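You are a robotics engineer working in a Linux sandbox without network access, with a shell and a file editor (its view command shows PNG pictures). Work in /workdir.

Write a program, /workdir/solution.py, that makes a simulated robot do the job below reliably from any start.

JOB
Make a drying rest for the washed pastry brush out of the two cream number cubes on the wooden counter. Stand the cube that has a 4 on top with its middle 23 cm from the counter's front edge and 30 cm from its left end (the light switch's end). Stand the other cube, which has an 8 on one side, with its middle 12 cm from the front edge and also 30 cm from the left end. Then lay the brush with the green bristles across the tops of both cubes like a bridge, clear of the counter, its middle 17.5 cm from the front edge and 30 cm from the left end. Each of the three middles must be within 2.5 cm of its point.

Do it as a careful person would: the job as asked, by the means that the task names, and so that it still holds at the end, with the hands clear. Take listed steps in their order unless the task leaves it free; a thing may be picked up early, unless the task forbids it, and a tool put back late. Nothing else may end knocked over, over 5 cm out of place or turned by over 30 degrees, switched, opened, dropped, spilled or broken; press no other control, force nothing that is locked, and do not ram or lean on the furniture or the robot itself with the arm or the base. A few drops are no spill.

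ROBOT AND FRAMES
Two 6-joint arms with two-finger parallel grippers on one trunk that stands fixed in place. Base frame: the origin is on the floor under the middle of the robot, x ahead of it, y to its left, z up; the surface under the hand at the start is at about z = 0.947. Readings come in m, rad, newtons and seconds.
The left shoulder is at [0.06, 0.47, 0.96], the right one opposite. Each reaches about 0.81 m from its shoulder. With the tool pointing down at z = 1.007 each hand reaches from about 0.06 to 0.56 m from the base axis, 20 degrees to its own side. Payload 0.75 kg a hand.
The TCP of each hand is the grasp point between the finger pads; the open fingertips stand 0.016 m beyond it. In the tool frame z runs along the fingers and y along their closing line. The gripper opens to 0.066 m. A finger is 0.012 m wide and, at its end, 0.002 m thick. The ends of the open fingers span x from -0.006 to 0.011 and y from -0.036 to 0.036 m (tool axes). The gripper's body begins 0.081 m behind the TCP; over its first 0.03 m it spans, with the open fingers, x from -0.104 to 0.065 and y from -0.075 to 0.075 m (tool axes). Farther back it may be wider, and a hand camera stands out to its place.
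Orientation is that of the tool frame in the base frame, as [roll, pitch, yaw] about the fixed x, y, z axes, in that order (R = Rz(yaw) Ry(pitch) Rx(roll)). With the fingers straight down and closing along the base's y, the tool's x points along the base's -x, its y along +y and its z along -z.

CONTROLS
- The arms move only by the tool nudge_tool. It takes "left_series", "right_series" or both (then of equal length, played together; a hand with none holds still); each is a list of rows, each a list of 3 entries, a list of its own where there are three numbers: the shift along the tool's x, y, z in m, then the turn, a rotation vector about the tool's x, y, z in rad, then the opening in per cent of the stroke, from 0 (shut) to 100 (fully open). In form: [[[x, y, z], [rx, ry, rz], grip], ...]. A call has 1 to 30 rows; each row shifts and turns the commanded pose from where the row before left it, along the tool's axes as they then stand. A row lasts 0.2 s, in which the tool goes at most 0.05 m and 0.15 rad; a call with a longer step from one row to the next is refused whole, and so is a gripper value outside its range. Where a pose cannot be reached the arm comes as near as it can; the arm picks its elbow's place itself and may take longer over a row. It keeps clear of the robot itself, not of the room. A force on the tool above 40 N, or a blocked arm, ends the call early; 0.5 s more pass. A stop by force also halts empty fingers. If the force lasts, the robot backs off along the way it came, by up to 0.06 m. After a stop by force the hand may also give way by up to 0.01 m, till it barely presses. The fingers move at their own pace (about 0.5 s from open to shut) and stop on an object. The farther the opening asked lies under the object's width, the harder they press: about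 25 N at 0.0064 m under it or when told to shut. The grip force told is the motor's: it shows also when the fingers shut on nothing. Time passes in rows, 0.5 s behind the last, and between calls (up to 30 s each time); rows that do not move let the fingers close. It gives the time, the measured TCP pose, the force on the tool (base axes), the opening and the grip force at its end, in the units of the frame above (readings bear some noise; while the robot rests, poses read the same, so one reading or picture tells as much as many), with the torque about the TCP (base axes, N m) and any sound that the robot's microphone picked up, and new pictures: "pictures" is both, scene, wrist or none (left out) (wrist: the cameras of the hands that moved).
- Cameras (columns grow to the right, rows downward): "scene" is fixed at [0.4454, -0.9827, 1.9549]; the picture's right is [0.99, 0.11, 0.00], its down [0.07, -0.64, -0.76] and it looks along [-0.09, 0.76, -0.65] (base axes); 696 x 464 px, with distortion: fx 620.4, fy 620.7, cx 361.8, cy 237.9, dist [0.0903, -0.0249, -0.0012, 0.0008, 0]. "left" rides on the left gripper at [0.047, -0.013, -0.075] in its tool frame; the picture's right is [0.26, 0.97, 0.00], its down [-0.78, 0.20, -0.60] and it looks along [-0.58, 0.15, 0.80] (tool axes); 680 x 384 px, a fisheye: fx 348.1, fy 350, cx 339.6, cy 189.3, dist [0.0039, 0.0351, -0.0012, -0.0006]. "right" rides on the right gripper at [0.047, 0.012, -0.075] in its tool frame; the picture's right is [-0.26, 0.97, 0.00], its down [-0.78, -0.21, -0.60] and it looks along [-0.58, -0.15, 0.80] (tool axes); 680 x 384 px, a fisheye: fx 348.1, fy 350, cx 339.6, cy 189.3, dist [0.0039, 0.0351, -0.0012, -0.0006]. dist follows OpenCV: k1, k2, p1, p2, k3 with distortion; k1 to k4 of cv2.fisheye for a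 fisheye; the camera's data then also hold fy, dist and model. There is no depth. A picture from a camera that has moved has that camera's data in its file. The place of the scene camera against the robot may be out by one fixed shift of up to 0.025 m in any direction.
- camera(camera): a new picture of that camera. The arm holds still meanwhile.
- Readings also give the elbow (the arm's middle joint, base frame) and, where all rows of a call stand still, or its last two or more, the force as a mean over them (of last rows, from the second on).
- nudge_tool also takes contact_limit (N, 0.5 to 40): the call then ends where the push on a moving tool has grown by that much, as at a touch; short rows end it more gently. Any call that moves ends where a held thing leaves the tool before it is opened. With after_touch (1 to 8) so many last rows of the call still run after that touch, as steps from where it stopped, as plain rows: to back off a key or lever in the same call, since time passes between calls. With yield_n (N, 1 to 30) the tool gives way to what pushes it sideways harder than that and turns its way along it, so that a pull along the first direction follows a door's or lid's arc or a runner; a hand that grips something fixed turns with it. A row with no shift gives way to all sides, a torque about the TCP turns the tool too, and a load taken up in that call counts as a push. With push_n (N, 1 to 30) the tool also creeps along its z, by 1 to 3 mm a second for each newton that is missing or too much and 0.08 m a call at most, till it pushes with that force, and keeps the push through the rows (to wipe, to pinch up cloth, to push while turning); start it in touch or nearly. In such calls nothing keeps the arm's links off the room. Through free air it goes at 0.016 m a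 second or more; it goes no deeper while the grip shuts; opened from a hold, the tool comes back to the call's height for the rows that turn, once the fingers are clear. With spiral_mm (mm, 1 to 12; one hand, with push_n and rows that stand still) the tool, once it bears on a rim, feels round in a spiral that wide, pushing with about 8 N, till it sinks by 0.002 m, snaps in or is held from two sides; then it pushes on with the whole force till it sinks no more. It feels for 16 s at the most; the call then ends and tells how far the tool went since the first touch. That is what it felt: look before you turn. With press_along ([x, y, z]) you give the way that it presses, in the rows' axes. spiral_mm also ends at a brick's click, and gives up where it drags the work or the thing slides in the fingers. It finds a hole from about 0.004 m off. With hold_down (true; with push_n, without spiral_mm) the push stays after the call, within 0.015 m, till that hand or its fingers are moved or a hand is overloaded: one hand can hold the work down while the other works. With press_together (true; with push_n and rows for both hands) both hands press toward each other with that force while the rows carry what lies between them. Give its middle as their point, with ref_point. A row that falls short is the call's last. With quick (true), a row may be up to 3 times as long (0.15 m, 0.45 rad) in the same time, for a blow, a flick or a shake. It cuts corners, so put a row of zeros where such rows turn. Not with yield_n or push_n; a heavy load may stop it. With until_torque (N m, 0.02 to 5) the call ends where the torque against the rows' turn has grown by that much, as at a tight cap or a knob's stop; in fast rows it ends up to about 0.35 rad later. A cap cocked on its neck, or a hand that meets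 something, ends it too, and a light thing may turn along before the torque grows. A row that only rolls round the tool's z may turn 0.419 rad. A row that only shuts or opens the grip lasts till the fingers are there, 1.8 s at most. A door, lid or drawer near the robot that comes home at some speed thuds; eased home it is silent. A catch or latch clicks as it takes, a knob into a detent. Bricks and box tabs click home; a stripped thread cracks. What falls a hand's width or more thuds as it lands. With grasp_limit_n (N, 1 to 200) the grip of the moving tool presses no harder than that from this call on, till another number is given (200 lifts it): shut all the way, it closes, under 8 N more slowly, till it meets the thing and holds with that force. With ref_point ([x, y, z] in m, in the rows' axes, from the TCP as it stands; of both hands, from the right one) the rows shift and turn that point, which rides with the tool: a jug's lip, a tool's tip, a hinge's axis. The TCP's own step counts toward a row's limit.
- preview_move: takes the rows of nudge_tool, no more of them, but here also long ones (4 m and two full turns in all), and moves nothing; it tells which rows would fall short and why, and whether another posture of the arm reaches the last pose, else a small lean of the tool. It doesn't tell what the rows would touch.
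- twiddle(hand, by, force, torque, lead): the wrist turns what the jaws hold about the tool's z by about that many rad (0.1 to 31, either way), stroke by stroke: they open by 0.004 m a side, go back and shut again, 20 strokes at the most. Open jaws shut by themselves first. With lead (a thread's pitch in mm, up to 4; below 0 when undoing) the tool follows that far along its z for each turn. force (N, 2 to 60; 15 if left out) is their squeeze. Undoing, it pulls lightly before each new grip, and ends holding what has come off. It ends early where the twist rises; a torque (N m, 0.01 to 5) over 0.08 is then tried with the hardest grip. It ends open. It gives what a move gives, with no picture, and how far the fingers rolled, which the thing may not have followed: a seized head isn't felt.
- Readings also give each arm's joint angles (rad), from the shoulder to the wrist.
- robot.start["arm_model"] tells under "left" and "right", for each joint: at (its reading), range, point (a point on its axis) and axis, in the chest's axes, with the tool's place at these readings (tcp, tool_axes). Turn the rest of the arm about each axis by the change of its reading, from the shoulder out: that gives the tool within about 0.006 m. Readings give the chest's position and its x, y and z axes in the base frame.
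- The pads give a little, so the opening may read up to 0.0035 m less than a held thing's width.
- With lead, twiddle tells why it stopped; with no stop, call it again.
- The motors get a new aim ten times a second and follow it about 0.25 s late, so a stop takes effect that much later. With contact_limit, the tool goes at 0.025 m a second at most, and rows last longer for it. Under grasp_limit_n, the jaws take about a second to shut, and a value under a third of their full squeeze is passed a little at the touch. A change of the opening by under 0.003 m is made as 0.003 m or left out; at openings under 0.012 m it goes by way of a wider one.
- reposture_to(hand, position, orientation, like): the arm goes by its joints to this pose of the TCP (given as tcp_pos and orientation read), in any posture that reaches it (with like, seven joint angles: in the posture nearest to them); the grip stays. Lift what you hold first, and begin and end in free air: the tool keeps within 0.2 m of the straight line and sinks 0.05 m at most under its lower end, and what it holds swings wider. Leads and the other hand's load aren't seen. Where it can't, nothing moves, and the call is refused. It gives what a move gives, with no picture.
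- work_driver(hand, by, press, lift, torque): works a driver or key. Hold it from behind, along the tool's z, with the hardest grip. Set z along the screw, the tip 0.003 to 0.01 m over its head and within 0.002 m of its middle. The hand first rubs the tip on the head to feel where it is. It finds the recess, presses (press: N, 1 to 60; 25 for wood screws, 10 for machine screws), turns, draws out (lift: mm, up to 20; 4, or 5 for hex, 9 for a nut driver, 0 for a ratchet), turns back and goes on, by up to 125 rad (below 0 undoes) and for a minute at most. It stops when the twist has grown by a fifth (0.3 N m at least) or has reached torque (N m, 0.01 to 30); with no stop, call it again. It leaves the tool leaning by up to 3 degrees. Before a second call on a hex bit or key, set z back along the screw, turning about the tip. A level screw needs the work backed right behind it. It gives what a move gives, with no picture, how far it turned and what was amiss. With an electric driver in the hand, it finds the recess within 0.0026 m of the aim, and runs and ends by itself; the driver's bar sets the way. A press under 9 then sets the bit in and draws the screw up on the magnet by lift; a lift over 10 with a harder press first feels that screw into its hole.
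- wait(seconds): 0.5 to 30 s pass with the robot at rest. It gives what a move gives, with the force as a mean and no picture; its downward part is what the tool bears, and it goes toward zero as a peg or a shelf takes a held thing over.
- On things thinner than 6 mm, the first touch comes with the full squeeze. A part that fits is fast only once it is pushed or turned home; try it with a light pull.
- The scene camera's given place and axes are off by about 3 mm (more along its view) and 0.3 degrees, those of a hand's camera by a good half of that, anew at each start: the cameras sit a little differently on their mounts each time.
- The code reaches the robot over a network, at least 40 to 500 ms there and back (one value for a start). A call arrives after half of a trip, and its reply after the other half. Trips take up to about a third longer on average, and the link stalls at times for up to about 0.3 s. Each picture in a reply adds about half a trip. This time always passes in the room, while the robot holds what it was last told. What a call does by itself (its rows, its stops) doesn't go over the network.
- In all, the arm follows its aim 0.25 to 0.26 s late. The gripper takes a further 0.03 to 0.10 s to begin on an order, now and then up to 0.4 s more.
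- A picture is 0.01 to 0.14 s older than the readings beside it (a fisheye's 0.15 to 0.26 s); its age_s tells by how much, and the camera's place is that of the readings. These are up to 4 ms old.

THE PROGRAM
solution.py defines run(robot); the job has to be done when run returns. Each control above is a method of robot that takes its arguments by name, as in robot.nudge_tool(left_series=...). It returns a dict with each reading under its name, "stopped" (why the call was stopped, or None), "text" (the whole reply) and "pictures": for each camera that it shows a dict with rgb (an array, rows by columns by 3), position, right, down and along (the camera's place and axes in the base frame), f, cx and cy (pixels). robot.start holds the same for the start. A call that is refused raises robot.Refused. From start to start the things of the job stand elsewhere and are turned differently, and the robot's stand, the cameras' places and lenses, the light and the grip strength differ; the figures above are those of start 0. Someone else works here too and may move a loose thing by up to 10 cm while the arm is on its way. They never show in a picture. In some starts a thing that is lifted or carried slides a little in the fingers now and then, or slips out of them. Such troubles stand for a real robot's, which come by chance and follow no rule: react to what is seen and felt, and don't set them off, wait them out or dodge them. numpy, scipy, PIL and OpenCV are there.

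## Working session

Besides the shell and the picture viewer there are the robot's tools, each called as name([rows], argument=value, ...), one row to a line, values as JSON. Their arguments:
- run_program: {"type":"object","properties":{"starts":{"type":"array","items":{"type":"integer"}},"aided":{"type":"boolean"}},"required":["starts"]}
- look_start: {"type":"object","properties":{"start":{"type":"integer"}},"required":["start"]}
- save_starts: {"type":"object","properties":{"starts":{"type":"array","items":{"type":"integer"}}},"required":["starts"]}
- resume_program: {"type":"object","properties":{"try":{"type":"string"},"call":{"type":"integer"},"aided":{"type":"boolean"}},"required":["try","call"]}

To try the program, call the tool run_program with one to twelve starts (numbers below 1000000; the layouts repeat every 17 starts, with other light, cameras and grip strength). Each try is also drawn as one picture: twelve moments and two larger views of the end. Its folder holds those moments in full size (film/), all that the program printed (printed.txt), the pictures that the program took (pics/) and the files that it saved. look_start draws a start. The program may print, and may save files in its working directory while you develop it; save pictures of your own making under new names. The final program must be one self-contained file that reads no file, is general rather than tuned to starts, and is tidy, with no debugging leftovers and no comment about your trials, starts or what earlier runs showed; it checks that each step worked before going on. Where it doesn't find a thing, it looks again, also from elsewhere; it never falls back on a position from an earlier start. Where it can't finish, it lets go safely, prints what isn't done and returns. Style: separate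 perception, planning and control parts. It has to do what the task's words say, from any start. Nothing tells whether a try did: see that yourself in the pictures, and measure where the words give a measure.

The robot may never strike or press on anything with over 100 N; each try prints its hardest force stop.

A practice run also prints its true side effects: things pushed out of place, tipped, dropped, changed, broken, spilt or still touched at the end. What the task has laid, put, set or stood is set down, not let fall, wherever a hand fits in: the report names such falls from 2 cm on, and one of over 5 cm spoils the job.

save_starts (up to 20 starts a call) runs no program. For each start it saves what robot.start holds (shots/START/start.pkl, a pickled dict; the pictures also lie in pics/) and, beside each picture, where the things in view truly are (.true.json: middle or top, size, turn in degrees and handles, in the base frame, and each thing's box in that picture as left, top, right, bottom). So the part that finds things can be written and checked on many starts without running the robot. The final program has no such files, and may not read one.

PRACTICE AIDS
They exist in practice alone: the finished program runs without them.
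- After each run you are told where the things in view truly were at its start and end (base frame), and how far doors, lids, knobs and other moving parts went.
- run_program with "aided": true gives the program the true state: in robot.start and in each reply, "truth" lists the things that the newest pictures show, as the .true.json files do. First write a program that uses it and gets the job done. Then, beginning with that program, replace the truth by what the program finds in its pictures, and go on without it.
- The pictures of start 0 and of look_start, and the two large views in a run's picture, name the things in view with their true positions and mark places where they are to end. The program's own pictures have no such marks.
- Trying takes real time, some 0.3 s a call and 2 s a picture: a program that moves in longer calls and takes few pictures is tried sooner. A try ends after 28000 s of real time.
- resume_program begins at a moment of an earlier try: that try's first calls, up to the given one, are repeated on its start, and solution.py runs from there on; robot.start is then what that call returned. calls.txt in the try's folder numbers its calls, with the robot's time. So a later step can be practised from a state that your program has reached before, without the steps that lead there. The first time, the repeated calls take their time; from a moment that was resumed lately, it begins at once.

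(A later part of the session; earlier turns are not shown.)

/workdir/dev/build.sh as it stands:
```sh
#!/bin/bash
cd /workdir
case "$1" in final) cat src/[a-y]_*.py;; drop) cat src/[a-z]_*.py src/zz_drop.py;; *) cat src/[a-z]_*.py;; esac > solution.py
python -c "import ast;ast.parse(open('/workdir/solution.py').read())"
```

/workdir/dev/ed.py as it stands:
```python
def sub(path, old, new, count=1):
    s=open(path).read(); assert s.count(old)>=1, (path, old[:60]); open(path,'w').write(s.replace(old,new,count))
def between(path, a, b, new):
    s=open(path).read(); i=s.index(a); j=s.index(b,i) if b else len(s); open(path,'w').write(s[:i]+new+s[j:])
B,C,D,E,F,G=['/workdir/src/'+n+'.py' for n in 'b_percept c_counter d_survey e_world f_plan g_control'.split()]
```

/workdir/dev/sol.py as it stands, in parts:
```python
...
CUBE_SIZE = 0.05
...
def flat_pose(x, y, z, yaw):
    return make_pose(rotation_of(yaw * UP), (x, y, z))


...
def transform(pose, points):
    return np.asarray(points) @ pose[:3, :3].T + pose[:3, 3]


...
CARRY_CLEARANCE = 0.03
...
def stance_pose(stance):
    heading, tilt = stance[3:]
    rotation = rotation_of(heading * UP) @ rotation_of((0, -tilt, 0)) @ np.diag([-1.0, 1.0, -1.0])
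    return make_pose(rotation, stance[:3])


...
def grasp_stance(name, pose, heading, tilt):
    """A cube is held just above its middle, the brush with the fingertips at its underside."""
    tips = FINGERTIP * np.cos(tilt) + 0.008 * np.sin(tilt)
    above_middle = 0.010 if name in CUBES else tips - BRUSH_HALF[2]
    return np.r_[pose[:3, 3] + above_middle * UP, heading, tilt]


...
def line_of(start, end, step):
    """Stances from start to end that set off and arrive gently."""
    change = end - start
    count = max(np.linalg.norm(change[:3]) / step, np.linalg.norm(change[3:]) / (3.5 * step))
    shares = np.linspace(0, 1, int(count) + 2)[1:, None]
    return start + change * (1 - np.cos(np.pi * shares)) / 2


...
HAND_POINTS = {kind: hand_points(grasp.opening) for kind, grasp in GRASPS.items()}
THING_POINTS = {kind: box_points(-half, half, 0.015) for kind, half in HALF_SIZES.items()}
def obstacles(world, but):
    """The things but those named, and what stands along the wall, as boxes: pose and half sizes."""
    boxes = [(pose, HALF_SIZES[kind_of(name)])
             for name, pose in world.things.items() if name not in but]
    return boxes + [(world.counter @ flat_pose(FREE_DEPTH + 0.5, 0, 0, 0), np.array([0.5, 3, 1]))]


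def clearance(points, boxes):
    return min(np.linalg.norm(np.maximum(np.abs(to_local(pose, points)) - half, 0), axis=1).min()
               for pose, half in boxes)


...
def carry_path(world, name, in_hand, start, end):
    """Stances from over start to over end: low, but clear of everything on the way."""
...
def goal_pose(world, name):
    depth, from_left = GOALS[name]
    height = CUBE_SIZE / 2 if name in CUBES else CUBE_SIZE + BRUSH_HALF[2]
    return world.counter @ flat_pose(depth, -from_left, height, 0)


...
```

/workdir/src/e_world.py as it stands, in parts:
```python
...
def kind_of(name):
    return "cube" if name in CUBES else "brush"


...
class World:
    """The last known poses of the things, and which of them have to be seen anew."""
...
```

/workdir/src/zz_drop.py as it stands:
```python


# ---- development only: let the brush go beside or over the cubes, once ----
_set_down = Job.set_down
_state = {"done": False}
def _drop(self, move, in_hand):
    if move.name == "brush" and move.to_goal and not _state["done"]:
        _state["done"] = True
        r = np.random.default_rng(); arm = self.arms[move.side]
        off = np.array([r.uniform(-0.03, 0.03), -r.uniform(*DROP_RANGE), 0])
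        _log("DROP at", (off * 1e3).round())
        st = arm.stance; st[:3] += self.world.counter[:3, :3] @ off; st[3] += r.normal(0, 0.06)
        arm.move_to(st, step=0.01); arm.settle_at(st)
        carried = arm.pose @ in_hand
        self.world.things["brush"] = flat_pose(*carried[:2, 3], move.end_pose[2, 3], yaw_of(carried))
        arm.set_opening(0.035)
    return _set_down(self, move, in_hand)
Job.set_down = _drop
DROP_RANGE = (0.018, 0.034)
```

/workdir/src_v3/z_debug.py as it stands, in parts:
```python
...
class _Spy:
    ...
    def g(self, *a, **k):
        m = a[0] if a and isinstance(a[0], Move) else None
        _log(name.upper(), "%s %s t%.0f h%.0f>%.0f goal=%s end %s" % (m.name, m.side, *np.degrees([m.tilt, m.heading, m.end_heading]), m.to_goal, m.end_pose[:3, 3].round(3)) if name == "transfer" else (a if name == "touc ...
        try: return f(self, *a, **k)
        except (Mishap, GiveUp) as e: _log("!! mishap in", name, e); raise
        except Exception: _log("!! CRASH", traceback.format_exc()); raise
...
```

```bash
cd /workdir && cat > /tmp/e.py <<'E'
import sys; sys.path.insert(0,'/workdir/dev')
from ed import *
between(F,'def carry_path(','    apart = np.linalg.norm(path[:, None','''def carry_path(world, name, in_hand, start, end):
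    """Stances from over start to over end: low, but clear of everything on the way."""
    def room(stance):
        return clearance(transform(stance_pose(stance), points), boxes)

    kind, boxes = kind_of(name), obstacles(world, [name])[:-1]
    points = np.vstack([HAND_POINTS[kind], transform(in_hand, THING_POINTS[kind])])
    lowest = min(start[2], end[2]) + CARRY_CLEARANCE
    path = np.vstack([start, line_of(start, end, 0.016)])
    path[:, 2] = lowest
    path[[0, -1], 2] = start[2] + CARRY_CLEARANCE, end[2] + CARRY_CLEARANCE
    # Close neighbours at either end are no reason to climb, as long as the way leads off them.
    needs = np.min([room(at) - 0.002 + 0.5 * np.linalg.norm(path[:, :2] - at[:2], axis=1)
                    for at in path[[0, -1]]], axis=0).clip(0.002, CARRY_CLEARANCE - 0.005)
    for stance, need in zip(path, needs):
        while stance[2] < lowest + CUBE_SIZE + 0.01 and room(stance) < need:
            stance[2] += 0.005
''')
E
python /tmp/e.py; dev/build.sh final; python dev/lint.py; awk 'length>100{print FILENAME":"FNR}' src/[a-y]*.py
cat > dev/t20.py <<'E'
from lib import *
W=S.World(); W.survey.counter=S.flat_pose(.25,.53,.947,0)
for n in S.CUBES: W.things[n]=S.goal_pose(W,n)
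def show(b0,end,label):
    W.things['brush']=b0; g=S.grasp_stance('brush',b0,0,.2); ih=np.linalg.inv(S.stance_pose(g))@b0
    e=S.grasp_stance('brush',end,0,.2); p=S.carry_path(W,'brush',ih,g,e)
    print(label,[(int(round((y-.23)*1e3)),int(round((z-g[2])*1e3))) for y,z in p[:,1:3]])
goal=S.goal_pose(W,'brush')
show(S.flat_pose(.425,.15,.9525,0),goal,'near->goal')
show(S.flat_pose(.40,.07,.9525,0),goal,'far->goal')
show(S.flat_pose(.425,.17,.9525,0),S.flat_pose(.42,.07,.9525,0),'near->away')
show(S.flat_pose(.425,.17,.9525,0),S.flat_pose(.42,.35,.9525,0),'near->across')
show(S.flat_pose(.41,.21,1.0025,0),goal,'top->goal')
E
cd dev; python t20.py; cd ..; awk '/^TRANSFER brush/{n++} n==2' runs/017_start33/log.txt | grep -v "n1 d3" | sed 's/| corner.*//; s/np.float64//g' | cut -c1-115 | tail -12
```

```text
unused globals ['run']
attr never read {'green', 'orange'}
near->goal [(-80, 70), (-75, 70), (-60, 80), (-40, 80), (-20, 80), (-5, 80), (0, 80)]
far->goal [(-160, 30), (-157, 30), (-147, 30), (-132, 34), (-113, 50), (-91, 68), (-69, 73), (-47, 80), (-28, 80), (-13, 80), (-3, 80), (0, 80)]
near->away [(-60, 40), (-65, 40), (-79, 40), (-99, 40), (-121, 30), (-141, 30), (-155, 30), (-160, 30)]
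near->across [(-60, 70), (-57, 72), (-48, 75), (-34, 80), (-15, 80), (7, 80), (30, 80), (53, 77), (75, 74), (94, 59), (108, 47), (117, 40), (120, 38)]
top->goal [(-20, 30), (-10, 30), (0, 30)]
  LOOK #158 e:ls (110,142) e[ 0 -2  0] f:ls (229,304) e[-1 -3  0] b:ls (169,348) e[ 0 -3  0] 
    #159 t187 l n6 d89 read [ 373.9  239.8 1019.3] h-7 t24 F[-4.6, 2.0, 1.6] w52.0 
  LOOK #162 e:s (111,142) e[ 0 -3  0] f:ls (229,304) e[ 0 -3  0] b:ls (167,348) e[-1 -3  0] 
    #163 t192 l n11 d51 read [415.9 236.5 990.1] h-7 t23 F[-10.2, 6.9, -2.7] w52.0 
TOUCH_DOWN ((0.9893523226425154), (0.9593523226425154))
    #175 t201 l n1 d4 read [419.2 233.6 966.2] h-7 t24 F[-3.1, 0.5, 5.8] w51.9 
  LOOK #178 f:s (229,304) e[-1 -3  0] e:s (111,142) e[ 0 -2  0] b:l (171,349) e[ 2 -4  0] 
    #179 t204 l n3 d13 read [417.2 236.6 969.5] h-7 t23 F[-5.4, 5.5, -5.3] w52.0 
    #180 t206 l n3 d10 read [419.5 234.1 974.6] h-7 t23 F[-2.7, 4.5, -6.0] w52.0 
    #181 t208 l n9 d41 read [414.4 193.5 988.5] h-7 t25 F[-9.7, 10.9, -4.6] w52.0 
    #182 t211 l n10 d148 read [ 303.3  206.3 1074.8] h-7 t24 F[1.9, -1.6, -6.1] w52.0 
  LOOK #185 f:s (229,304) e[ 0 -3  0] e:ls (111,142) e[ 1 -2  0] b:l (171,366) e[ 5 -4  0] 
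```

```bash
cd /workdir && dev/build.sh && grep -c DROP_RANGE solution.py; rm -rf src_v4; cp -r src src_v4
```

```text
0
```

run_program(starts=[112,113,114,115,116,117,118,119,120,121,122,123], aided=false)

```text
start 112: the program ran to its end; ended at 151 s after 138 calls; force stops 0; side effects: none; picture: runs/018_start112/film.png
truly, at the start (base frame, m): left date cube middle [0.519, 0.382, 0.972], turned -97.0 degrees; fridge counter top [0.52, -0.3, 0.947], turned -180.0 degrees; right date cube middle [0.495, -0.026, 0.972], turned 69.0 degrees; pastry brush middle [0.407, 0.079, 0.953], turned 180.0 degrees
truly, at the end (base frame, m): left date cube middle [0.466, 0.23, 0.972], turned -92.0 degrees; right date cube middle [0.358, 0.238, 0.972], turned 88.0 degrees; pastry brush middle [0.41, 0.24, 1.003], turned 177.0 degrees
truly, parts that move: kitty tin lid turns from 0 (shut) to 80 (open) degrees: -0 at the start, -0 to -0 on the way, -0 at the end; left freezer door turns from 0 (shut) to 102 (open) degrees: 0 at the start, 0 to 0 on the way, 0 at the end

start 113: the program ran to its end; ended at 212 s after 174 calls; force stops 0; side effects: none; picture: runs/018_start113/film.png
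truly, at the start (base frame, m): left date cube middle [0.521, 0.364, 0.972], turned 87.0 degrees; fridge counter top [0.52, -0.3, 0.947], turned -180.0 degrees; right date cube middle [0.495, -0.142, 0.972], turned 8.0 degrees; pastry brush middle [0.471, 0.131, 0.953], turned 180.0 degrees
truly, at the end (base frame, m): left date cube middle [0.473, 0.239, 0.972], turned 88.0 degrees; fridge counter top [0.52, -0.3, 0.947], turned -180.0 degrees; right date cube middle [0.361, 0.245, 0.972], turned 91.0 degrees; pastry brush middle [0.412, 0.242, 1.003], turned 177.0 degrees
truly, parts that move: kitty tin lid turns from 0 (shut) to 80 (open) degrees: -0 at the start, -0 to -0 on the way, -0 at the end

start 114: the program ran to its end; ended at 167 s after 140 calls; force stops 0; side effects: none; picture: runs/018_start114/film.png
truly, at the start (base frame, m): left date cube middle [0.292, 0.825, 0.972], turned 140.0 degrees; fridge counter top [0.792, 0.368, 0.947], turned -135.0 degrees; right date cube middle [0.6, 0.462, 0.972], turned -111.0 degrees; pastry brush middle [0.455, 0.474, 0.953], turned -135.0 degrees
truly, at the end (base frame, m): left date cube middle [0.391, 0.72, 0.972], turned 135.0 degrees; fridge counter top [0.792, 0.368, 0.947], turned -135.0 degrees; right date cube middle [0.312, 0.638, 0.972], turned -45.0 degrees; pastry brush middle [0.347, 0.676, 1.003], turned -134.0 degrees
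truly, parts that move: left freezer door turns from 0 (shut) to 102 (open) degrees: 0 at the start, 0 to 0 on the way, 0 at the end; kitty tin lid turns from 0 (shut) to 80 (open) degrees: -0 at the start, -0 to -0 on the way, -0 at the end; middle freezer door turns from 0 (shut) to 102 (open) degrees: 0 at the start, 0 to 0 on the way, 0 at the end

start 115: the program ran to its end; ended at 234 s after 170 calls; force stops 0; side effects: none; picture: runs/018_start115/film.png
truly, at the start (base frame, m): left date cube middle [0.474, 0.345, 0.972], turned 7.0 degrees; fridge counter top [0.52, -0.3, 0.947], turned -180.0 degrees; right date cube middle [0.41, -0.032, 0.972], turned 58.0 degrees; pastry brush middle [0.401, 0.063, 0.953], turned 180.0 degrees
truly, at the end (base frame, m): left date cube middle [0.483, 0.237, 0.972], turned 1.0 degrees; fridge counter top [0.52, -0.3, 0.947], turned -180.0 degrees; right date cube middle [0.373, 0.239, 0.972], turned 90.0 degrees; pastry brush middle [0.42, 0.237, 1.003], turned 179.0 degrees
Looking again: the brush left the fingers.

start 116: the program ran to its end; ended at 170 s after 151 calls; force stops 0; side effects: none; picture: runs/018_start116/film.png
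truly, at the start (base frame, m): left date cube middle [0.538, 0.346, 0.972], turned 154.0 degrees; right date cube middle [0.497, -0.034, 0.972], turned -48.0 degrees; pastry brush middle [0.402, 0.15, 0.953], turned 180.0 degrees
truly, at the end (base frame, m): left date cube middle [0.532, 0.227, 0.972], turned 180.0 degrees; right date cube middle [0.42, 0.228, 0.972], turned -1.0 degrees; pastry brush middle [0.472, 0.233, 1.003], turned -180.0 degrees
truly, parts that move: kitty tin lid turns from 0 (shut) to 80 (open) degrees: -0 at the start, -0 to -0 on the way, -0 at the end; left freezer door turns from 0 (shut) to 102 (open) degrees: 0 at the start, 0 to 0 on the way, 0 at the end

start 117: the program ran to its end; ended at 226 s after 176 calls; force stops 0; side effects: none; picture: runs/018_start117/film.png
truly, at the start (base frame, m): left date cube middle [0.454, 0.35, 0.972], turned -126.0 degrees; right date cube middle [0.412, -0.164, 0.972], turned -24.0 degrees; pastry brush middle [0.395, 0.095, 0.953], turned 180.0 degrees
truly, at the end (base frame, m): left date cube middle [0.483, 0.228, 0.972], turned -91.0 degrees; right date cube middle [0.369, 0.23, 0.972], turned -1.0 degrees; pastry brush middle [0.419, 0.23, 1.003], turned 179.0 degrees
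truly, parts that move: kitty tin lid turns from 0 (shut) to 80 (open) degrees: -0 at the start, -0 to -0 on the way, -0 at the end

start 118: the program ran to its end; ended at 158 s after 135 calls; force stops 0; side effects: none; picture: runs/018_start118/film.png
truly, at the start (base frame, m): left date cube middle [0.484, 0.411, 0.972], turned -171.0 degrees; fridge counter top [0.52, -0.25, 0.947], turned -180.0 degrees; right date cube middle [0.441, 0.044, 0.972], turned 110.0 degrees; pastry brush middle [0.388, 0.178, 0.953], turned 180.0 degrees
truly, at the end (base frame, m): left date cube middle [0.48, 0.282, 0.972], turned 179.0 degrees; fridge counter top [0.52, -0.25, 0.947], turned -180.0 degrees; right date cube middle [0.371, 0.286, 0.972], turned -179.0 degrees; pastry brush middle [0.42, 0.288, 1.003], turned 177.0 degrees
truly, parts that move: left freezer door turns from 0 (shut) to 102 (open) degrees: 0 at the start, 0 to 0 on the way, 0 at the end; middle freezer door turns from 0 (shut) to 102 (open) degrees: 0 at the start, 0 to 0 on the way, 0 at the end; kitty tin lid turns from 0 (shut) to 80 (open) degrees: -0 at the start, -0 to -0 on the way, -0 at the end

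start 119: the program ran to its end; ended at 112 s after 66 calls; force stops 0; side effects: none; picture: runs/018_start119/film.png
truly, at the start (base frame, m): left date cube middle [0.499, 0.268, 0.972], turned -129.0 degrees; fridge counter top [0.52, -0.4, 0.947], turned -180.0 degrees; right date cube middle [0.483, -0.214, 0.972], turned 141.0 degrees; pastry brush middle [0.417, -0.102, 0.953], turned 180.0 degrees
truly, at the end (base frame, m): left date cube middle [0.481, 0.134, 0.972], turned -90.0 degrees; fridge counter top [0.52, -0.4, 0.947], turned -180.0 degrees; right date cube middle [0.483, -0.214, 0.972], turned 141.0 degrees; pastry brush middle [0.417, -0.102, 0.953], turned 180.0 degrees; leaflet middle [0.652, -0.282, 0.948], its own corners [[0.6, -0.165, 0.947], [0.56, -0.371, 0.947], [0.705, -0.399, 0.947], [0.744, -0.193, 0.956]], 100% lying open; kitty tin lid middle [0.801, -0.375, 1.04], turned to -0.0 degrees (shut 0.0, open 80.0); kitty tin middle [0.802, -0.375, 0.989], turned -94.0 degrees
truly, parts that move: kitty tin lid turns from 0 (shut) to 80 (open) degrees: -0 at the start, -0 to -0 on the way, -0 at the end
Stopping: Outline.__init__() missing 3 required positional arguments: 'outward', 'channel', and 'least_step'.
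Not done: the cube with the 8 on a side is not known to be in its place.
Not done: the brush is not known to be in its place.

start 120: the program ran to its end; ended at 176 s after 140 calls; force stops 0; side effects: none; picture: runs/018_start120/film.png
truly, at the start (base frame, m): left date cube middle [0.442, 0.489, 0.972], turned 167.0 degrees; right date cube middle [0.423, -0.011, 0.972], turned 2.0 degrees; pastry brush middle [0.36, 0.187, 0.953], turned 180.0 degrees
truly, at the end (base frame, m): left date cube middle [0.487, 0.329, 0.972], turned -178.0 degrees; right date cube middle [0.37, 0.327, 0.972], turned 90.0 degrees; pastry brush middle [0.432, 0.33, 1.003], turned 179.0 degrees
truly, parts that move: kitty tin lid turns from 0 (shut) to 80 (open) degrees: -0 at the start, -0 to -0 on the way, -0 at the end

start 121: the program ran to its end; ended at 229 s after 181 calls; force stops 0; side effects: none; picture: runs/018_start121/film.png
truly, at the start (base frame, m): left date cube middle [0.514, 0.382, 0.972], turned -170.0 degrees; right date cube middle [0.495, -0.045, 0.972], turned -170.0 degrees; pastry brush middle [0.46, 0.068, 0.953], turned 180.0 degrees
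truly, at the end (base frame, m): left date cube middle [0.484, 0.231, 0.972], turned 179.0 degrees; right date cube middle [0.372, 0.233, 0.972], turned -91.0 degrees; pastry brush middle [0.422, 0.236, 1.003], turned 179.0 degrees
truly, parts that move: left freezer door turns from 0 (shut) to 102 (open) degrees: 0 at the start, 0 to 0 on the way, 0 at the end; kitty tin lid turns from 0 (shut) to 80 (open) degrees: -0 at the start, -0 to -0 on the way, -0 at the end

start 122: the program ran to its end; ended at 257 s after 185 calls; force stops 0; side effects: none; picture: runs/018_start122/film.png
truly, at the start (base frame, m): left date cube middle [0.541, 0.373, 0.972], turned -94.0 degrees; fridge counter top [0.52, -0.3, 0.947], turned -180.0 degrees; right date cube middle [0.496, -0.06, 0.972], turned 59.0 degrees; pastry brush middle [0.422, 0.066, 0.953], turned 180.0 degrees
truly, at the end (base frame, m): left date cube middle [0.46, 0.23, 0.972], turned -94.0 degrees; fridge counter top [0.52, -0.3, 0.947], turned -180.0 degrees; right date cube middle [0.346, 0.235, 0.972], turned 86.0 degrees; pastry brush middle [0.396, 0.234, 1.003], turned 177.0 degrees
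truly, parts that move: kitty tin lid turns from 0 (shut) to 80 (open) degrees: -0 at the start, -0 to -0 on the way, -0 at the end

start 123: the program ran to its end; ended at 279 s after 201 calls; force stops 0; side effects: none; picture: runs/018_start123/film.png
truly, at the start (base frame, m): left date cube middle [0.627, 0.328, 0.972], turned -144.0 degrees; fridge counter top [0.57, -0.35, 0.947], turned -180.0 degrees; right date cube middle [0.575, 0.009, 0.972], turned -115.0 degrees; pastry brush middle [0.519, 0.117, 0.953], turned 180.0 degrees
truly, at the end (base frame, m): left date cube middle [0.533, 0.168, 0.972], turned -92.0 degrees; fridge counter top [0.57, -0.35, 0.947], turned -180.0 degrees; right date cube middle [0.418, 0.165, 0.972], turned -95.0 degrees; pastry brush middle [0.469, 0.175, 1.003], turned -178.0 degrees
truly, parts that move: kitty tin lid turns from 0 (shut) to 80 (open) degrees: -0 at the start, -0 to -0 on the way, -0 at the end; left freezer door turns from 0 (shut) to 102 (open) degrees: 0 at the start, 0 to 0 on the way, 0 at the end
```

```bash
cd /workdir; wc -l src/*.py; cat src/a_head.py src/b_percept.py
```

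```text
  109 src/a_head.py
  466 src/b_percept.py
  114 src/c_counter.py
   99 src/d_survey.py
  136 src/e_world.py
  356 src/f_plan.py
  405 src/g_control.py
   55 src/z_debug.py
   19 src/zz_drop.py
 1759 total
"""Build a drying rest from two number cubes and lay the pastry brush across it.

Perception finds the counter's corner, the cubes and the brush by fitting their outlines, and
learns the errors of the cameras and arms from the same pictures. Planning chooses an arm, a
grasp and, where one arm cannot do the whole way, a stop on the counter. Control carries out one
move at a time and looks again after each.
"""
import itertools
from collections import Counter
from contextlib import suppress
from dataclasses import dataclass, replace

import cv2
import numpy as np
from scipy.linalg import block_diag
from scipy.spatial.transform import Rotation

# ======================================================================================
# The job, the things and the hand (metres, radians)
# ======================================================================================

COUNTER_Z = 0.947
FREE_DEPTH = 0.47       # letters and tins stand farther back than this from the front edge
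GOALS = {"four": (0.23, 0.30), "eight": (0.12, 0.30), "brush": (0.175, 0.30)}  # front, left
TOLERANCE = 0.025
LABELS = {"four": "the cube with the 4 on top", "eight": "the cube with the 8 on a side",
          "brush": "the brush"}
CUBES = ("four", "eight")

CUBE_SIZE = 0.05
BRUSH_HALF = np.array([0.103, 0.018, 0.0055])   # the brush's x runs from bristles to handle
BRUSH_NECK = -0.047                             # where the green head meets the handle
HANDLE_PROFILE = ([-0.047, -0.025, 0.0, 0.02, 0.094], [0.0125, 0.010, 0.0083, 0.008, 0.0085])

SIDES = ("left", "right")
SHOULDERS = {"left": np.array([0.06, 0.47, 0.96]), "right": np.array([0.06, -0.47, 0.96])}
FULL_OPENING = 0.066
FINGERTIP = 0.016
# Cross-sections of a finger in the tool frame: z, least x, greatest x, thickness.
FINGER_SECTIONS = [(FINGERTIP, -0.006, 0.011, 0.003), (-0.045, -0.030, 0.022, 0.030),
                   (-0.081, -0.045, 0.030, 0.042)]
UP = np.array([0.0, 0.0, 1.0])


# ======================================================================================
# Geometry: poses are 4 x 4 matrices
# ======================================================================================

def make_pose(rotation, position):
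    pose = np.eye(4)
    pose[:3, :3], pose[:3, 3] = rotation, position
    return pose


def rotation_of(vector):
    return cv2.Rodrigues(np.asarray(vector, float))[0]


def vector_of(rotation):
    return Rotation.from_matrix(rotation).as_rotvec()


def flat_pose(x, y, z, yaw):
    return make_pose(rotation_of(yaw * UP), (x, y, z))


def yaw_of(pose):
    return np.arctan2(pose[1, 0], pose[0, 0])


def transform(pose, points):
    return np.asarray(points) @ pose[:3, :3].T + pose[:3, 3]


def to_local(pose, points):
    return (np.asarray(points) - pose[:3, 3]) @ pose[:3, :3]


def displaced(pose, shift=(0.0, 0.0, 0.0), turn=(0.0, 0.0, 0.0)):
    """The pose shifted, and turned about its own origin, along the base axes."""
    return make_pose(rotation_of(turn) @ pose[:3, :3], pose[:3, 3] + shift)


def flat_distance(a, b):
    return float(np.linalg.norm(a[:2, 3] - b[:2, 3]))


def wrap(angle, period=2 * np.pi):
    return (angle + period / 2) % period - period / 2


def unit(vectors):
    return vectors / (np.linalg.norm(vectors, axis=-1, keepdims=True) + 1e-12)


def grid(*axes):
    return np.stack(np.meshgrid(*axes, indexing="ij"), axis=-1)


def bearing(side, point):
    return np.arctan2(point[1] - SHOULDERS[side][1], point[0] - SHOULDERS[side][0])


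def finger_corners(side, opening):
    """The corners of one finger (side -1 or 1) in the tool frame, section by section."""
    return np.array([[(x, side * (opening / 2 + out), z) for x in (low, high) for out in (0, thick)]
                     for z, low, high, thick in FINGER_SECTIONS])


# ======================================================================================
# Perception: pictures
# ======================================================================================

def grown(mask, pixels):
    return cv2.dilate(np.uint8(mask), np.ones((2 * pixels + 1,) * 2)) > 0


class View:
    """One picture with its camera model and the colour channels that the fits use."""

    def __init__(self, picture, camera, tool=None, opening=FULL_OPENING):
        self.camera, self.tool, self.lens = camera, tool, picture
        axes = np.array([picture["right"], picture["down"], picture["along"]], float).T
        self.read_pose = make_pose(Rotation.from_matrix(axes).as_matrix(), picture["position"])
        self.pose = self.read_pose
        self.mount = None if tool is None else np.linalg.inv(tool) @ self.read_pose
        self.rgb = picture["rgb"].astype(np.float32)
        self.fingers = self._finger_mask(opening)
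        self._make_channels()

    @property
    def eye(self):
        return self.pose[:3, 3]

    def project(self, points, pose=None):
        local = to_local(self.pose if pose is None else pose, points)
        x, y, z = local[..., 0], local[..., 1], local[..., 2]
        k = self.lens["dist"]
        radius = np.hypot(x, y) + 1e-12
        angle = np.arctan2(radius, z)
        if self.lens["model"] == "fisheye":
            t = angle * angle
            scale = angle * (1 + t * (k[0] + t * (k[1] + t * (k[2] + t * k[3])))) / radius
            u, v = x * scale, y * scale
        else:
            scale = np.tan(np.minimum(angle, 0.95)) / radius
            a, b = x * scale, y * scale
            t = a * a + b * b
            gain = 1 + t * (k[0] + t * (k[1] + t * k[4]))
            u = a * gain + 2 * k[2] * a * b + k[3] * (t + 2 * a * a)
            v = b * gain + k[2] * (t + 2 * b * b) + 2 * k[3] * a * b
        return np.stack([u * self.lens["f"] + self.lens["cx"],
                         v * self.lens["fy"] + self.lens["cy"]], axis=-1)

    def pixels_per_metre(self, point):
        return self.lens["f"] / np.linalg.norm(point - self.eye)

    def on_level(self, point, z):
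        """Where the line of sight through the point meets the height z."""
        return self.eye + (point - self.eye) * (z - self.eye[2]) / (point[2] - self.eye[2])

    @staticmethod
    def sample(channel, pixels):
        """The channel at these pixels; NaN outside the picture."""
        flat = np.asarray(pixels, np.float32).reshape(-1, 2)
        padded = np.resize(flat, (len(flat) // 1024 + 1, 1024, 2))
        values = cv2.remap(channel, padded, None, cv2.INTER_LINEAR,
                           borderMode=cv2.BORDER_CONSTANT, borderValue=np.nan)
        return values.ravel()[:len(flat)].reshape(np.shape(pixels)[:-1])

    def at(self, channel, points):
        return self.sample(channel, self.project(points))

    def shows(self, point):
        return bool(np.isfinite(self.at(self.light, point)))

    def ignore_brush(self, pose):
        """Keep the cubes' fits from taking the rim of a brush that lies on them for their own."""
        corners = grid([-0.05, 0.108], [-0.014, 0.014], [-0.006, 0.006]).reshape(-1, 3)
        if self.shows(pose[:3, 3]):
            hull = cv2.convexHull(np.int32(self.project(transform(pose, corners)).round()))
            covered = cv2.fillConvexPoly(np.zeros(self.cream.shape, np.uint8), hull, 1)
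            self.cream[covered > 0] = np.nan

    def _finger_mask(self, opening):
        mask = np.zeros(self.rgb.shape[:2], np.uint8)
        if self.tool is not None:
            for side in (-1, 1):
                tip, middle, _ = finger_corners(side, opening)
                pixels = self.project(transform(self.tool, np.linspace(tip, middle, 12)))
                for slab in zip(pixels, pixels[1:]):
                    cv2.fillConvexPoly(mask, cv2.convexHull(np.int32(np.vstack(slab))), 1)
        return grown(mask, 10)

    def _make_channels(self):
        """Colour ratios against the wood in view, which undoes brightness and colour cast."""
        smooth = cv2.GaussianBlur(self.rgb, (0, 0), 0.7) + 4
        red, green, blue = cv2.split(smooth)
        woody = (blue < 0.9 * red) & (blue > 0.4 * red) & (red > 70) & (green < red)
        balanced = smooth / np.median(smooth[woody if woody.sum() > 500 else red > 0], axis=0)
        red, green, blue = cv2.split(np.float32(np.log(balanced)))
        leaf = cv2.GaussianBlur(np.minimum(green - red - 0.2, green - blue + 0.1), (0, 0), 1.0)
        self.light = self.rgb.max(axis=2)
        self.is_green = (leaf > 0.08) & (green > -1.6)
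        self.is_dark = (red < -0.9) & ~self.is_green
        solid = grown(self.is_dark & ~self._specks(self.is_dark), 2)
        near_green = grown(self.is_green, 3)

        def masked(channel, hidden):
            return np.where(hidden, np.nan, channel).astype(np.float32)

        not_yellow = np.maximum(0.08 + 0.3 * (blue - red), 0)
        glare = grown(self.rgb.min(axis=2) > 240, 2)
        self.cream = masked(np.minimum(green - 0.8 * red - 0.2 * blue, not_yellow),
                            solid | near_green | glare)
        self.orange = masked(1.6 * red - blue, solid | near_green)
        self.green = masked(np.clip(balanced[..., 1] - balanced[..., 0], 0, 0.3),
                            solid & ~near_green)
        # The counter's grain and glare hardly change this mix; the floor's wood lies below it.
        self.tint = cv2.GaussianBlur(green - 0.7 * red - 0.3 * blue, (0, 0), 1.5)
        self.is_wood = (np.abs(self.tint) < 0.07) & (np.abs(blue - red) < 0.35) & (red > -0.6)
        self.wood = masked(self.is_wood, solid)

    def _specks(self, dark):
        """The dark parts that are small enough to be a digit or the handle's hole."""
        _, labels, stats, _ = cv2.connectedComponentsWithStats(np.uint8(dark))
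        largest = 250 if self.tool is None else 3000
        return (stats[:, cv2.CC_STAT_AREA] < largest)[labels] & ~self.fingers


# ======================================================================================
# Perception: outlines of the cubes and the brush
# ======================================================================================

@dataclass
class Outline:
    """Points on a thing's outline in its own frame, with the channel that drops across it."""
    points: np.ndarray
    tangents: np.ndarray
    outward: np.ndarray
    channel: str
    least_step: float


def cube_outlines(eye):
    """The cube's edges that part a face turned to the eye from one turned away."""
    half, rounding, axes = CUBE_SIZE / 2, 0.0006, np.eye(3)
    parts = []
    for along, (i, j) in enumerate([(1, 2), (0, 2), (0, 1)]):
        for si, sj in itertools.product((-1, 1), repeat=2):
            if (si * eye[i] > half) != (sj * eye[j] > half):
                corner = si * axes[i] + sj * axes[j]
                parts += [(corner * (half - rounding) + t * axes[along], axes[along], corner)
                          for t in np.linspace(-0.019, 0.019, 9)]
    return [Outline(*map(np.array, zip(*parts)), "cream", 0.012)] if parts else []


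def brush_outlines(eye):
    """The rims of head and handle that part a surface turned to the eye from one turned away."""
    def rim(stations, top, channel, least_step):
        faces = [(top, 1.0), (0.001 - BRUSH_HALF[2], -1.0)]
        parts = [((x, y, z), (-ny, nx, 0.0), (nx, ny, nz))
                 for (x, y, nx, ny), (z, nz) in itertools.product(stations, faces)
                 if ((eye[0] - x) * nx + (eye[1] - y) * ny > 0) != ((eye[2] - z) * nz > 0)]
        return Outline(*map(np.array, zip(*parts)), channel, least_step)

    length, width, height = BRUSH_HALF
    head = [(x, s * width, 0, s) for x in np.linspace(-0.097, -0.053, 7) for s in (-1, 1)]
    head += [(x, y, n, 0) for x, n in ((-length, -1), (BRUSH_NECK, 1))
             for y in np.linspace(-0.012, 0.012, 6)]
    handle = [(x, s * np.interp(x, *HANDLE_PROFILE), 0, s)
              for x in np.linspace(-0.035, 0.094, 16) for s in (-1, 1)]
    handle += [(0.094 + 0.009 * np.cos(a), 0.009 * np.sin(a), np.cos(a), np.sin(a))
               for a in np.linspace(-0.8, 0.8, 5)]
    return [rim(head, height - 0.001, "green", 0.08), rim(handle, 0.003, "orange", 0.09)]


OUTLINES = {"cube": cube_outlines, "brush": brush_outlines}
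HALF_SIZES = {"cube": np.full(3, CUBE_SIZE / 2), "brush": BRUSH_HALF}
RESTS = {   # the ways in which things come to rest: poses over their spot on the counter
    "standing": flat_pose(0, 0, CUBE_SIZE / 2, 0),
    "lying": flat_pose(0, 0, BRUSH_HALF[2], 0),
    "on cubes": flat_pose(0, 0, CUBE_SIZE + BRUSH_HALF[2], 0),
    "on edge": make_pose(rotation_of((0, 0.064, 0)) @ rotation_of((np.pi / 2, 0, 0)), 0.015 * UP),
}


@dataclass
class Edges:
    """Model points, the pixels where their edges were found, and the edges' normals there."""
    points: np.ndarray
    pixels: np.ndarray
    normals: np.ndarray

    def errors(self, view, pose, camera_pose=None):
        predicted = view.project(transform(pose, self.points), camera_pose)
        return ((predicted - self.pixels) * self.normals).sum(axis=1)

    def subset(self, keep):
        return Edges(self.points[keep], self.pixels[keep], self.normals[keep])


@dataclass
class Sighting:
    """A thing as fitted in one view."""
    kind: str
    view: View
    pose: np.ndarray
    edges: Edges
    visible: float          # the share of the outline that nothing hides
    support: float          # the share of the visible outline that lies on an edge
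    rest: str = "standing"
    fourness: float = 0.0   # above zero for a 4 on top, below for a 2

    @property
    def resting_pose(self):
        return flat_pose(*self.pose[:2, 3], COUNTER_Z, yaw_of(self.pose)) @ RESTS[self.rest]

    @property
    def range(self):
        return np.linalg.norm(self.pose[:3, 3] - self.view.eye)

    @property
    def noise(self):
        """The error of one edge in pixels, raised because neighbouring edges err together."""
        alone = 0.6 + 0.0008 * self.view.lens["f"] / self.range
        return alone * np.sqrt(len(self.edges.points) / 8)

    def turned_like(self, other):
        """The same sighting, with a cube's quarter turns counted as in the other."""
        quarters = np.round((yaw_of(other.pose) - yaw_of(self.pose)) / (np.pi / 2))
        turn = flat_pose(0, 0, 0, quarters * np.pi / 2 if self.kind == "cube" else 0.0)
        edges = replace(self.edges, points=to_local(turn, self.edges.points))
        return replace(self, pose=self.pose @ turn, edges=edges)


def project_outline(view, pose, outline):
    points = transform(pose, outline.points)
    pixels = view.project(points)
    along = unit(view.project(points + outline.tangents @ pose[:3, :3].T * 1e-3) - pixels)
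    normals = along[:, ::-1] * (1, -1)
    outward = view.project(points + outline.outward @ pose[:3, :3].T * 1e-3) - pixels
    return pixels, normals * np.sign((normals * outward).sum(axis=1, keepdims=True))


def find_edges(view, kind, pose, reach):
    """Seek each outline point's edge within reach pixels. Also gives the number not hidden."""
    found, visible, total = [(np.zeros((0, 3)), np.zeros((0, 2)), np.zeros((0, 2)))], 0, 0
    offsets = np.arange(-reach - 1.5, reach + 1.6, 0.5)
    for outline in OUTLINES[kind](to_local(pose, view.eye)):
        pixels, normals = project_outline(view, pose, outline)
        lines = pixels[:, None] + offsets[:, None] * normals[:, None]
        profile = np.mean([view.sample(getattr(view, outline.channel),
                                       lines + s * normals[:, None, ::-1] * (1, -1))
                           for s in (-1, 0, 1)], axis=0)
        drop = profile[:, :-6] - profile[:, 6:]
        centres = offsets[3:-3]
        filled = np.nan_to_num(drop, nan=-1.0)
        best = (filled * (1 - 0.4 * (centres / reach) ** 2)).argmax(axis=1)
        height = filled[np.arange(len(best)), best]
        weights = np.clip(filled - 0.6 * height[:, None], 0, None)
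        weights *= np.abs(centres - centres[best, None]) <= 1.5
        place = (weights * centres).sum(axis=1) / (weights.sum(axis=1) + 1e-9)
        seen = np.isfinite(drop[:, np.abs(centres) <= 1]).all(axis=1)
        good = seen & (height > outline.least_step)
        on_edge = pixels + place[:, None] * normals
        found.append((outline.points[good], on_edge[good], normals[good]))
        visible, total = visible + seen.sum(), total + len(seen)
    return Edges(*map(np.concatenate, zip(*found))), visible, total


def fit_outline(view, kind, pose, slack=0.008):
    """Pull a thing's pose onto its edges. Its height and lean give way as the camera may err."""
    distance = np.linalg.norm(pose[:3, 3] - view.eye)
    lift, lean = (0.004 + 0.03 * distance, 0.05) if view.tool is not None else (0.001, 0.01)
    stiffness = 1 / np.array([0.05, 0.05, lift, lean, lean, 1.0]) ** 2
    first = max(3.0, slack * view.pixels_per_metre(pose[:3, 3]))
    change = np.zeros(6)

    def moved(by):
        return displaced(pose, by[:3], by[3:])

    for reach in np.geomspace(first, 2.5, 5).round():
        edges, visible, total = find_edges(view, kind, moved(change), reach)
        if len(edges.points) < 12:
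            return None
        for _ in range(3):
            errors = edges.errors(view, moved(change))
            slopes = np.array([edges.errors(view, moved(change + step)) - errors
                               for step in 1e-5 * np.eye(6)]).T / 1e-5
            weights = 1 / (1 + (errors / (0.3 * reach)) ** 2)
            change -= np.linalg.solve(slopes.T * weights @ slopes + np.diag(stiffness),
                                      slopes.T @ (weights * errors) + stiffness * change)
    fitted = moved(change)
    close = np.abs(edges.errors(view, fitted)) < 1.0 + 0.0005 * view.pixels_per_metre(fitted[:3, 3])
    return Sighting(kind, view, fitted, edges.subset(close), visible / total, close.sum() / visible)


def best_match(view, kind, poses, spread):
    """Of these poses, each also slid across the line of sight, that with the sharpest outline."""
    best_score, best_pose = 0.0, poses[0]
    slides = grid(*[np.linspace(-spread, spread, 9)] * 2).reshape(-1, 2)
    for pose in poses:
        centre = pose[:3, 3]
        across = unit(np.cross(centre - view.eye, view.pose[:3, 1]))
        shifts = slides @ np.array([across, unit(np.cross(centre - view.eye, across))])
        moves = (view.project(centre + shifts) - view.project(centre))[:, None]
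        gap = max(1.5, 0.003 * view.pixels_per_metre(centre))
        score = np.zeros(len(slides))
        for outline in OUTLINES[kind](to_local(pose, view.eye)):
            pixels, normals = project_outline(view, pose, outline)
            channel = getattr(view, outline.channel)
            drop = (view.sample(channel, pixels + moves - gap * normals)
                    - view.sample(channel, pixels + moves + gap * normals))
            score += np.nansum(np.clip(drop / outline.least_step, -1, 3), axis=1)
        if score.max() > best_score:
            place = view.on_level(centre + shifts[score.argmax()], centre[2])
            best_score, best_pose = score.max(), make_pose(pose[:3, :3], place)
    return best_pose


# ======================================================================================
# Perception: finding the cubes and the brush
# ======================================================================================

FACE_PIXELS = 40
DIGIT_STROKES = {   # centre lines on a face one unit wide, y upward
    4: [[(0.09, -0.28), (0.09, 0.27), (-0.19, -0.12), (0.21, -0.12)]],
    2: [[(-0.16, 0.17), (-0.10, 0.25), (0.0, 0.27), (0.11, 0.24), (0.15, 0.14), (0.10, 0.02),
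         (-0.10, -0.15), (-0.17, -0.26), (0.19, -0.26)]],
}


def digit_template(digit):
    canvas = np.zeros((FACE_PIXELS * 4,) * 2, np.uint8)
    strokes = [np.int32((np.array(s) * (1, -1) + 0.5) * len(canvas)) for s in DIGIT_STROKES[digit]]
    cv2.polylines(canvas, strokes, False, 255, 10)
    small = cv2.resize(np.float32(canvas), (FACE_PIXELS,) * 2, interpolation=cv2.INTER_AREA)
    return cv2.GaussianBlur(small, (0, 0), 1.2)[6:-6, 6:-6]


def face_ink(view, pose, normal):
    """How much darker than its paint each spot of a face is, as seen from outside the cube."""
    right = np.roll(np.abs(normal), 1)
    ticks = (np.arange(FACE_PIXELS) + 0.5) / FACE_PIXELS - 0.5
    spots = grid(ticks, ticks) @ np.array([np.cross(right, normal), right]) + normal / 2
    light = view.at(view.light, transform(pose, spots * CUBE_SIZE))
    if np.isfinite(light).mean() < 0.7:
        return np.zeros_like(light)
    return np.nan_to_num(np.clip(1 - light / np.nanpercentile(light, 70), 0, 1))


def has_digit(view, pose):
    facing = to_local(pose, view.eye) @ np.vstack([np.eye(3), -np.eye(3)]).T
    faces = np.vstack([np.eye(3), -np.eye(3)])[facing > 0.6 * facing.max()]
    return any(0.05 < (face_ink(view, pose, normal)[7:-7, 7:-7] > 0.3).mean() < 0.6
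               for normal in faces)


def read_top(view, pose):
    """Above zero where the top face shows a 4, below zero for a 2, zero where it is unclear."""
    ink = cv2.GaussianBlur(face_ink(view, pose, UP), (0, 0), 0.8)[3:-3, 3:-3]
    match = {digit: max(cv2.matchTemplate(ink, np.rot90(digit_template(digit), k).copy(),
                                          cv2.TM_CCOEFF_NORMED).max() for k in range(4))
             for digit in DIGIT_STROKES}
    return float(match[4] - match[2]) if max(match.values()) > 0.55 else 0.0


def search_area(z, step):
    """The places at this height that either arm could reach."""
    return grid(np.arange(-0.1, 0.9, step), np.arange(-1.2, 1.2, step), [z])[:, :, 0]


def peaks(score, places, least, spacing, count):
    score, places, found = np.nan_to_num(score, nan=-1.0).ravel(), places.reshape(-1, 3), []
    while len(found) < count and score.max(initial=-1.0) > least:
        found.append(places[score.argmax()])
        score[np.linalg.norm(places - found[-1], axis=1) < spacing] = -1
    return found


def disc_points(view, centres, radii):
    """Rings round each centre, square to the line of sight."""
    sight = unit(centres - view.eye)
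    across = unit(np.cross(sight, view.pose[:3, 1]))
    angles = np.linspace(0, 2 * np.pi, 12, endpoint=False)[:, None]
    ring = np.cos(angles) * across[:, None] + np.sin(angles) * np.cross(sight, across)[:, None]
    return np.concatenate([centres[:, None] + radius * ring for radius in radii], axis=1)


def wood_around(view, places):
    """The share of wood in a ring just outside a cube at each of these places."""
    ring = view.at(view.wood, disc_points(view, places, (0.052, 0.065)))
    return np.nansum(ring, axis=1) / np.maximum(np.isfinite(ring).sum(axis=1), 10)


def cube_candidates(view):
    places = search_area(COUNTER_Z + CUBE_SIZE / 2, 0.007).reshape(-1, 3)
    sight = places - view.eye
    steep = np.linalg.norm(sight[:, :2], axis=1) < -3.5 * sight[:, 2]
    places = places[steep & np.isfinite(view.at(view.light, places))]
    places = places[wood_around(view, places) > 0.7]
    inside = view.at(view.cream, disc_points(view, places, (0.012, 0.022)))
    around = view.at(view.cream, disc_points(view, places, (0.049,)))
    inner, outer = np.isfinite(inside).sum(axis=1), np.isfinite(around).sum(axis=1)
    ground = np.sort(around, axis=1)[np.arange(len(places)), outer * 6 // 10]
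    rise = inside - ground[:, None]
    rise = np.where(rise > 0.12, 0, np.clip(rise, -0.02, 0.04))
    return peaks(np.where(outer >= 4, np.nansum(rise, axis=1) / np.maximum(inner, 18), -1),
                 places, 0.008, 0.035, 12)


def fit_cube(view, pose, slack=0.008):
    cube = fit_outline(view, "cube", pose, slack)
    if cube is None or cube.visible < 0.4 or cube.support < 0.7 or not has_digit(view, cube.pose):
        return None
    cube.fourness = read_top(view, cube.pose)
    return cube


def seek_cube(view, place, yaws):
    return fit_cube(view, best_match(view, "cube", [flat_pose(*place, yaw) for yaw in yaws], 0.016))


def find_cubes(view, expected):
    """The cubes anywhere in view. Less proof is asked where one is expected."""
    def merit(cube):
        unmoved = any(flat_distance(cube.pose, pose) < 0.008 for pose in expected)
        return len(cube.edges.points) * (1.25 if unmoved else 1.0)

    found = []
    for place in cube_candidates(view):
        cube = seek_cube(view, place, np.arange(9) * np.pi / 18)
        if cube and min(cube.support, cube.visible) > (0.7 if cube.fourness else 0.88):
            found.append(cube)
    for pose in expected:
        if view.shows(pose[:3, 3]):
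            nearby = seek_cube(view, pose[:3, 3], yaw_of(pose) + np.radians([-8, 0, 8]))
            found.append(fit_cube(view, pose, 0.004))
            found.append(nearby if nearby and nearby.support > 0.75 else None)
    found = sorted(filter(None, found), key=merit, reverse=True)
    return [cube for i, cube in enumerate(found)
            if all(flat_distance(cube.pose, other.pose) > 0.045 for other in found[:i])]


def fit_brush(view, rest, spots):
    poses = [spot @ RESTS[rest] for spot in spots]
    brush = fit_outline(view, "brush", best_match(view, "brush", poses, 0.016))
    if brush is None or brush.visible < 0.35 or brush.support < 0.6:
        return None
    brush.rest = rest
    on_handle = (brush.edges.points[:, 0] > BRUSH_NECK + 0.005).sum()
    off_level = abs(brush.pose[2, 3] - brush.resting_pose[2, 3])
    return brush if on_handle >= 12 and off_level < 0.022 else None


def find_brush(view, rest, expected):
    """The brush resting in this way: by its green head, or where it is expected."""
    z = COUNTER_Z + RESTS[rest][2, 3]
    places = search_area(z, 0.004)
    green = np.nan_to_num(view.at(np.float32(view.is_green), places))
    score = cv2.blur(green, (9, 9)) - 1.5 * cv2.blur(green, (31, 31))
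    found = []
    for x, y, _ in peaks(score, places, 0.2, 0.06, 3):
        brush = fit_brush(view, rest, [flat_pose(x, y, COUNTER_Z, yaw) @ flat_pose(0.075, 0, 0, 0)
                                       for yaw in np.arange(90) * np.pi / 45])
        if brush and brush.support > 0.7 and (brush.edges.points[:, 0] <= BRUSH_NECK).sum() >= 8:
            found.append(brush)
    if expected is not None and abs(expected[2, 3] - z) < 0.02 and view.shows(expected[:3, 3]):
        yaws = yaw_of(expected) + np.radians([-6, -3, 0, 3, 6])
        found.append(fit_brush(view, rest, [flat_pose(*expected[:2, 3], COUNTER_Z, yaw)
                                            for yaw in yaws]))
    return max(filter(None, found), key=lambda brush: len(brush.edges.points), default=None)
```

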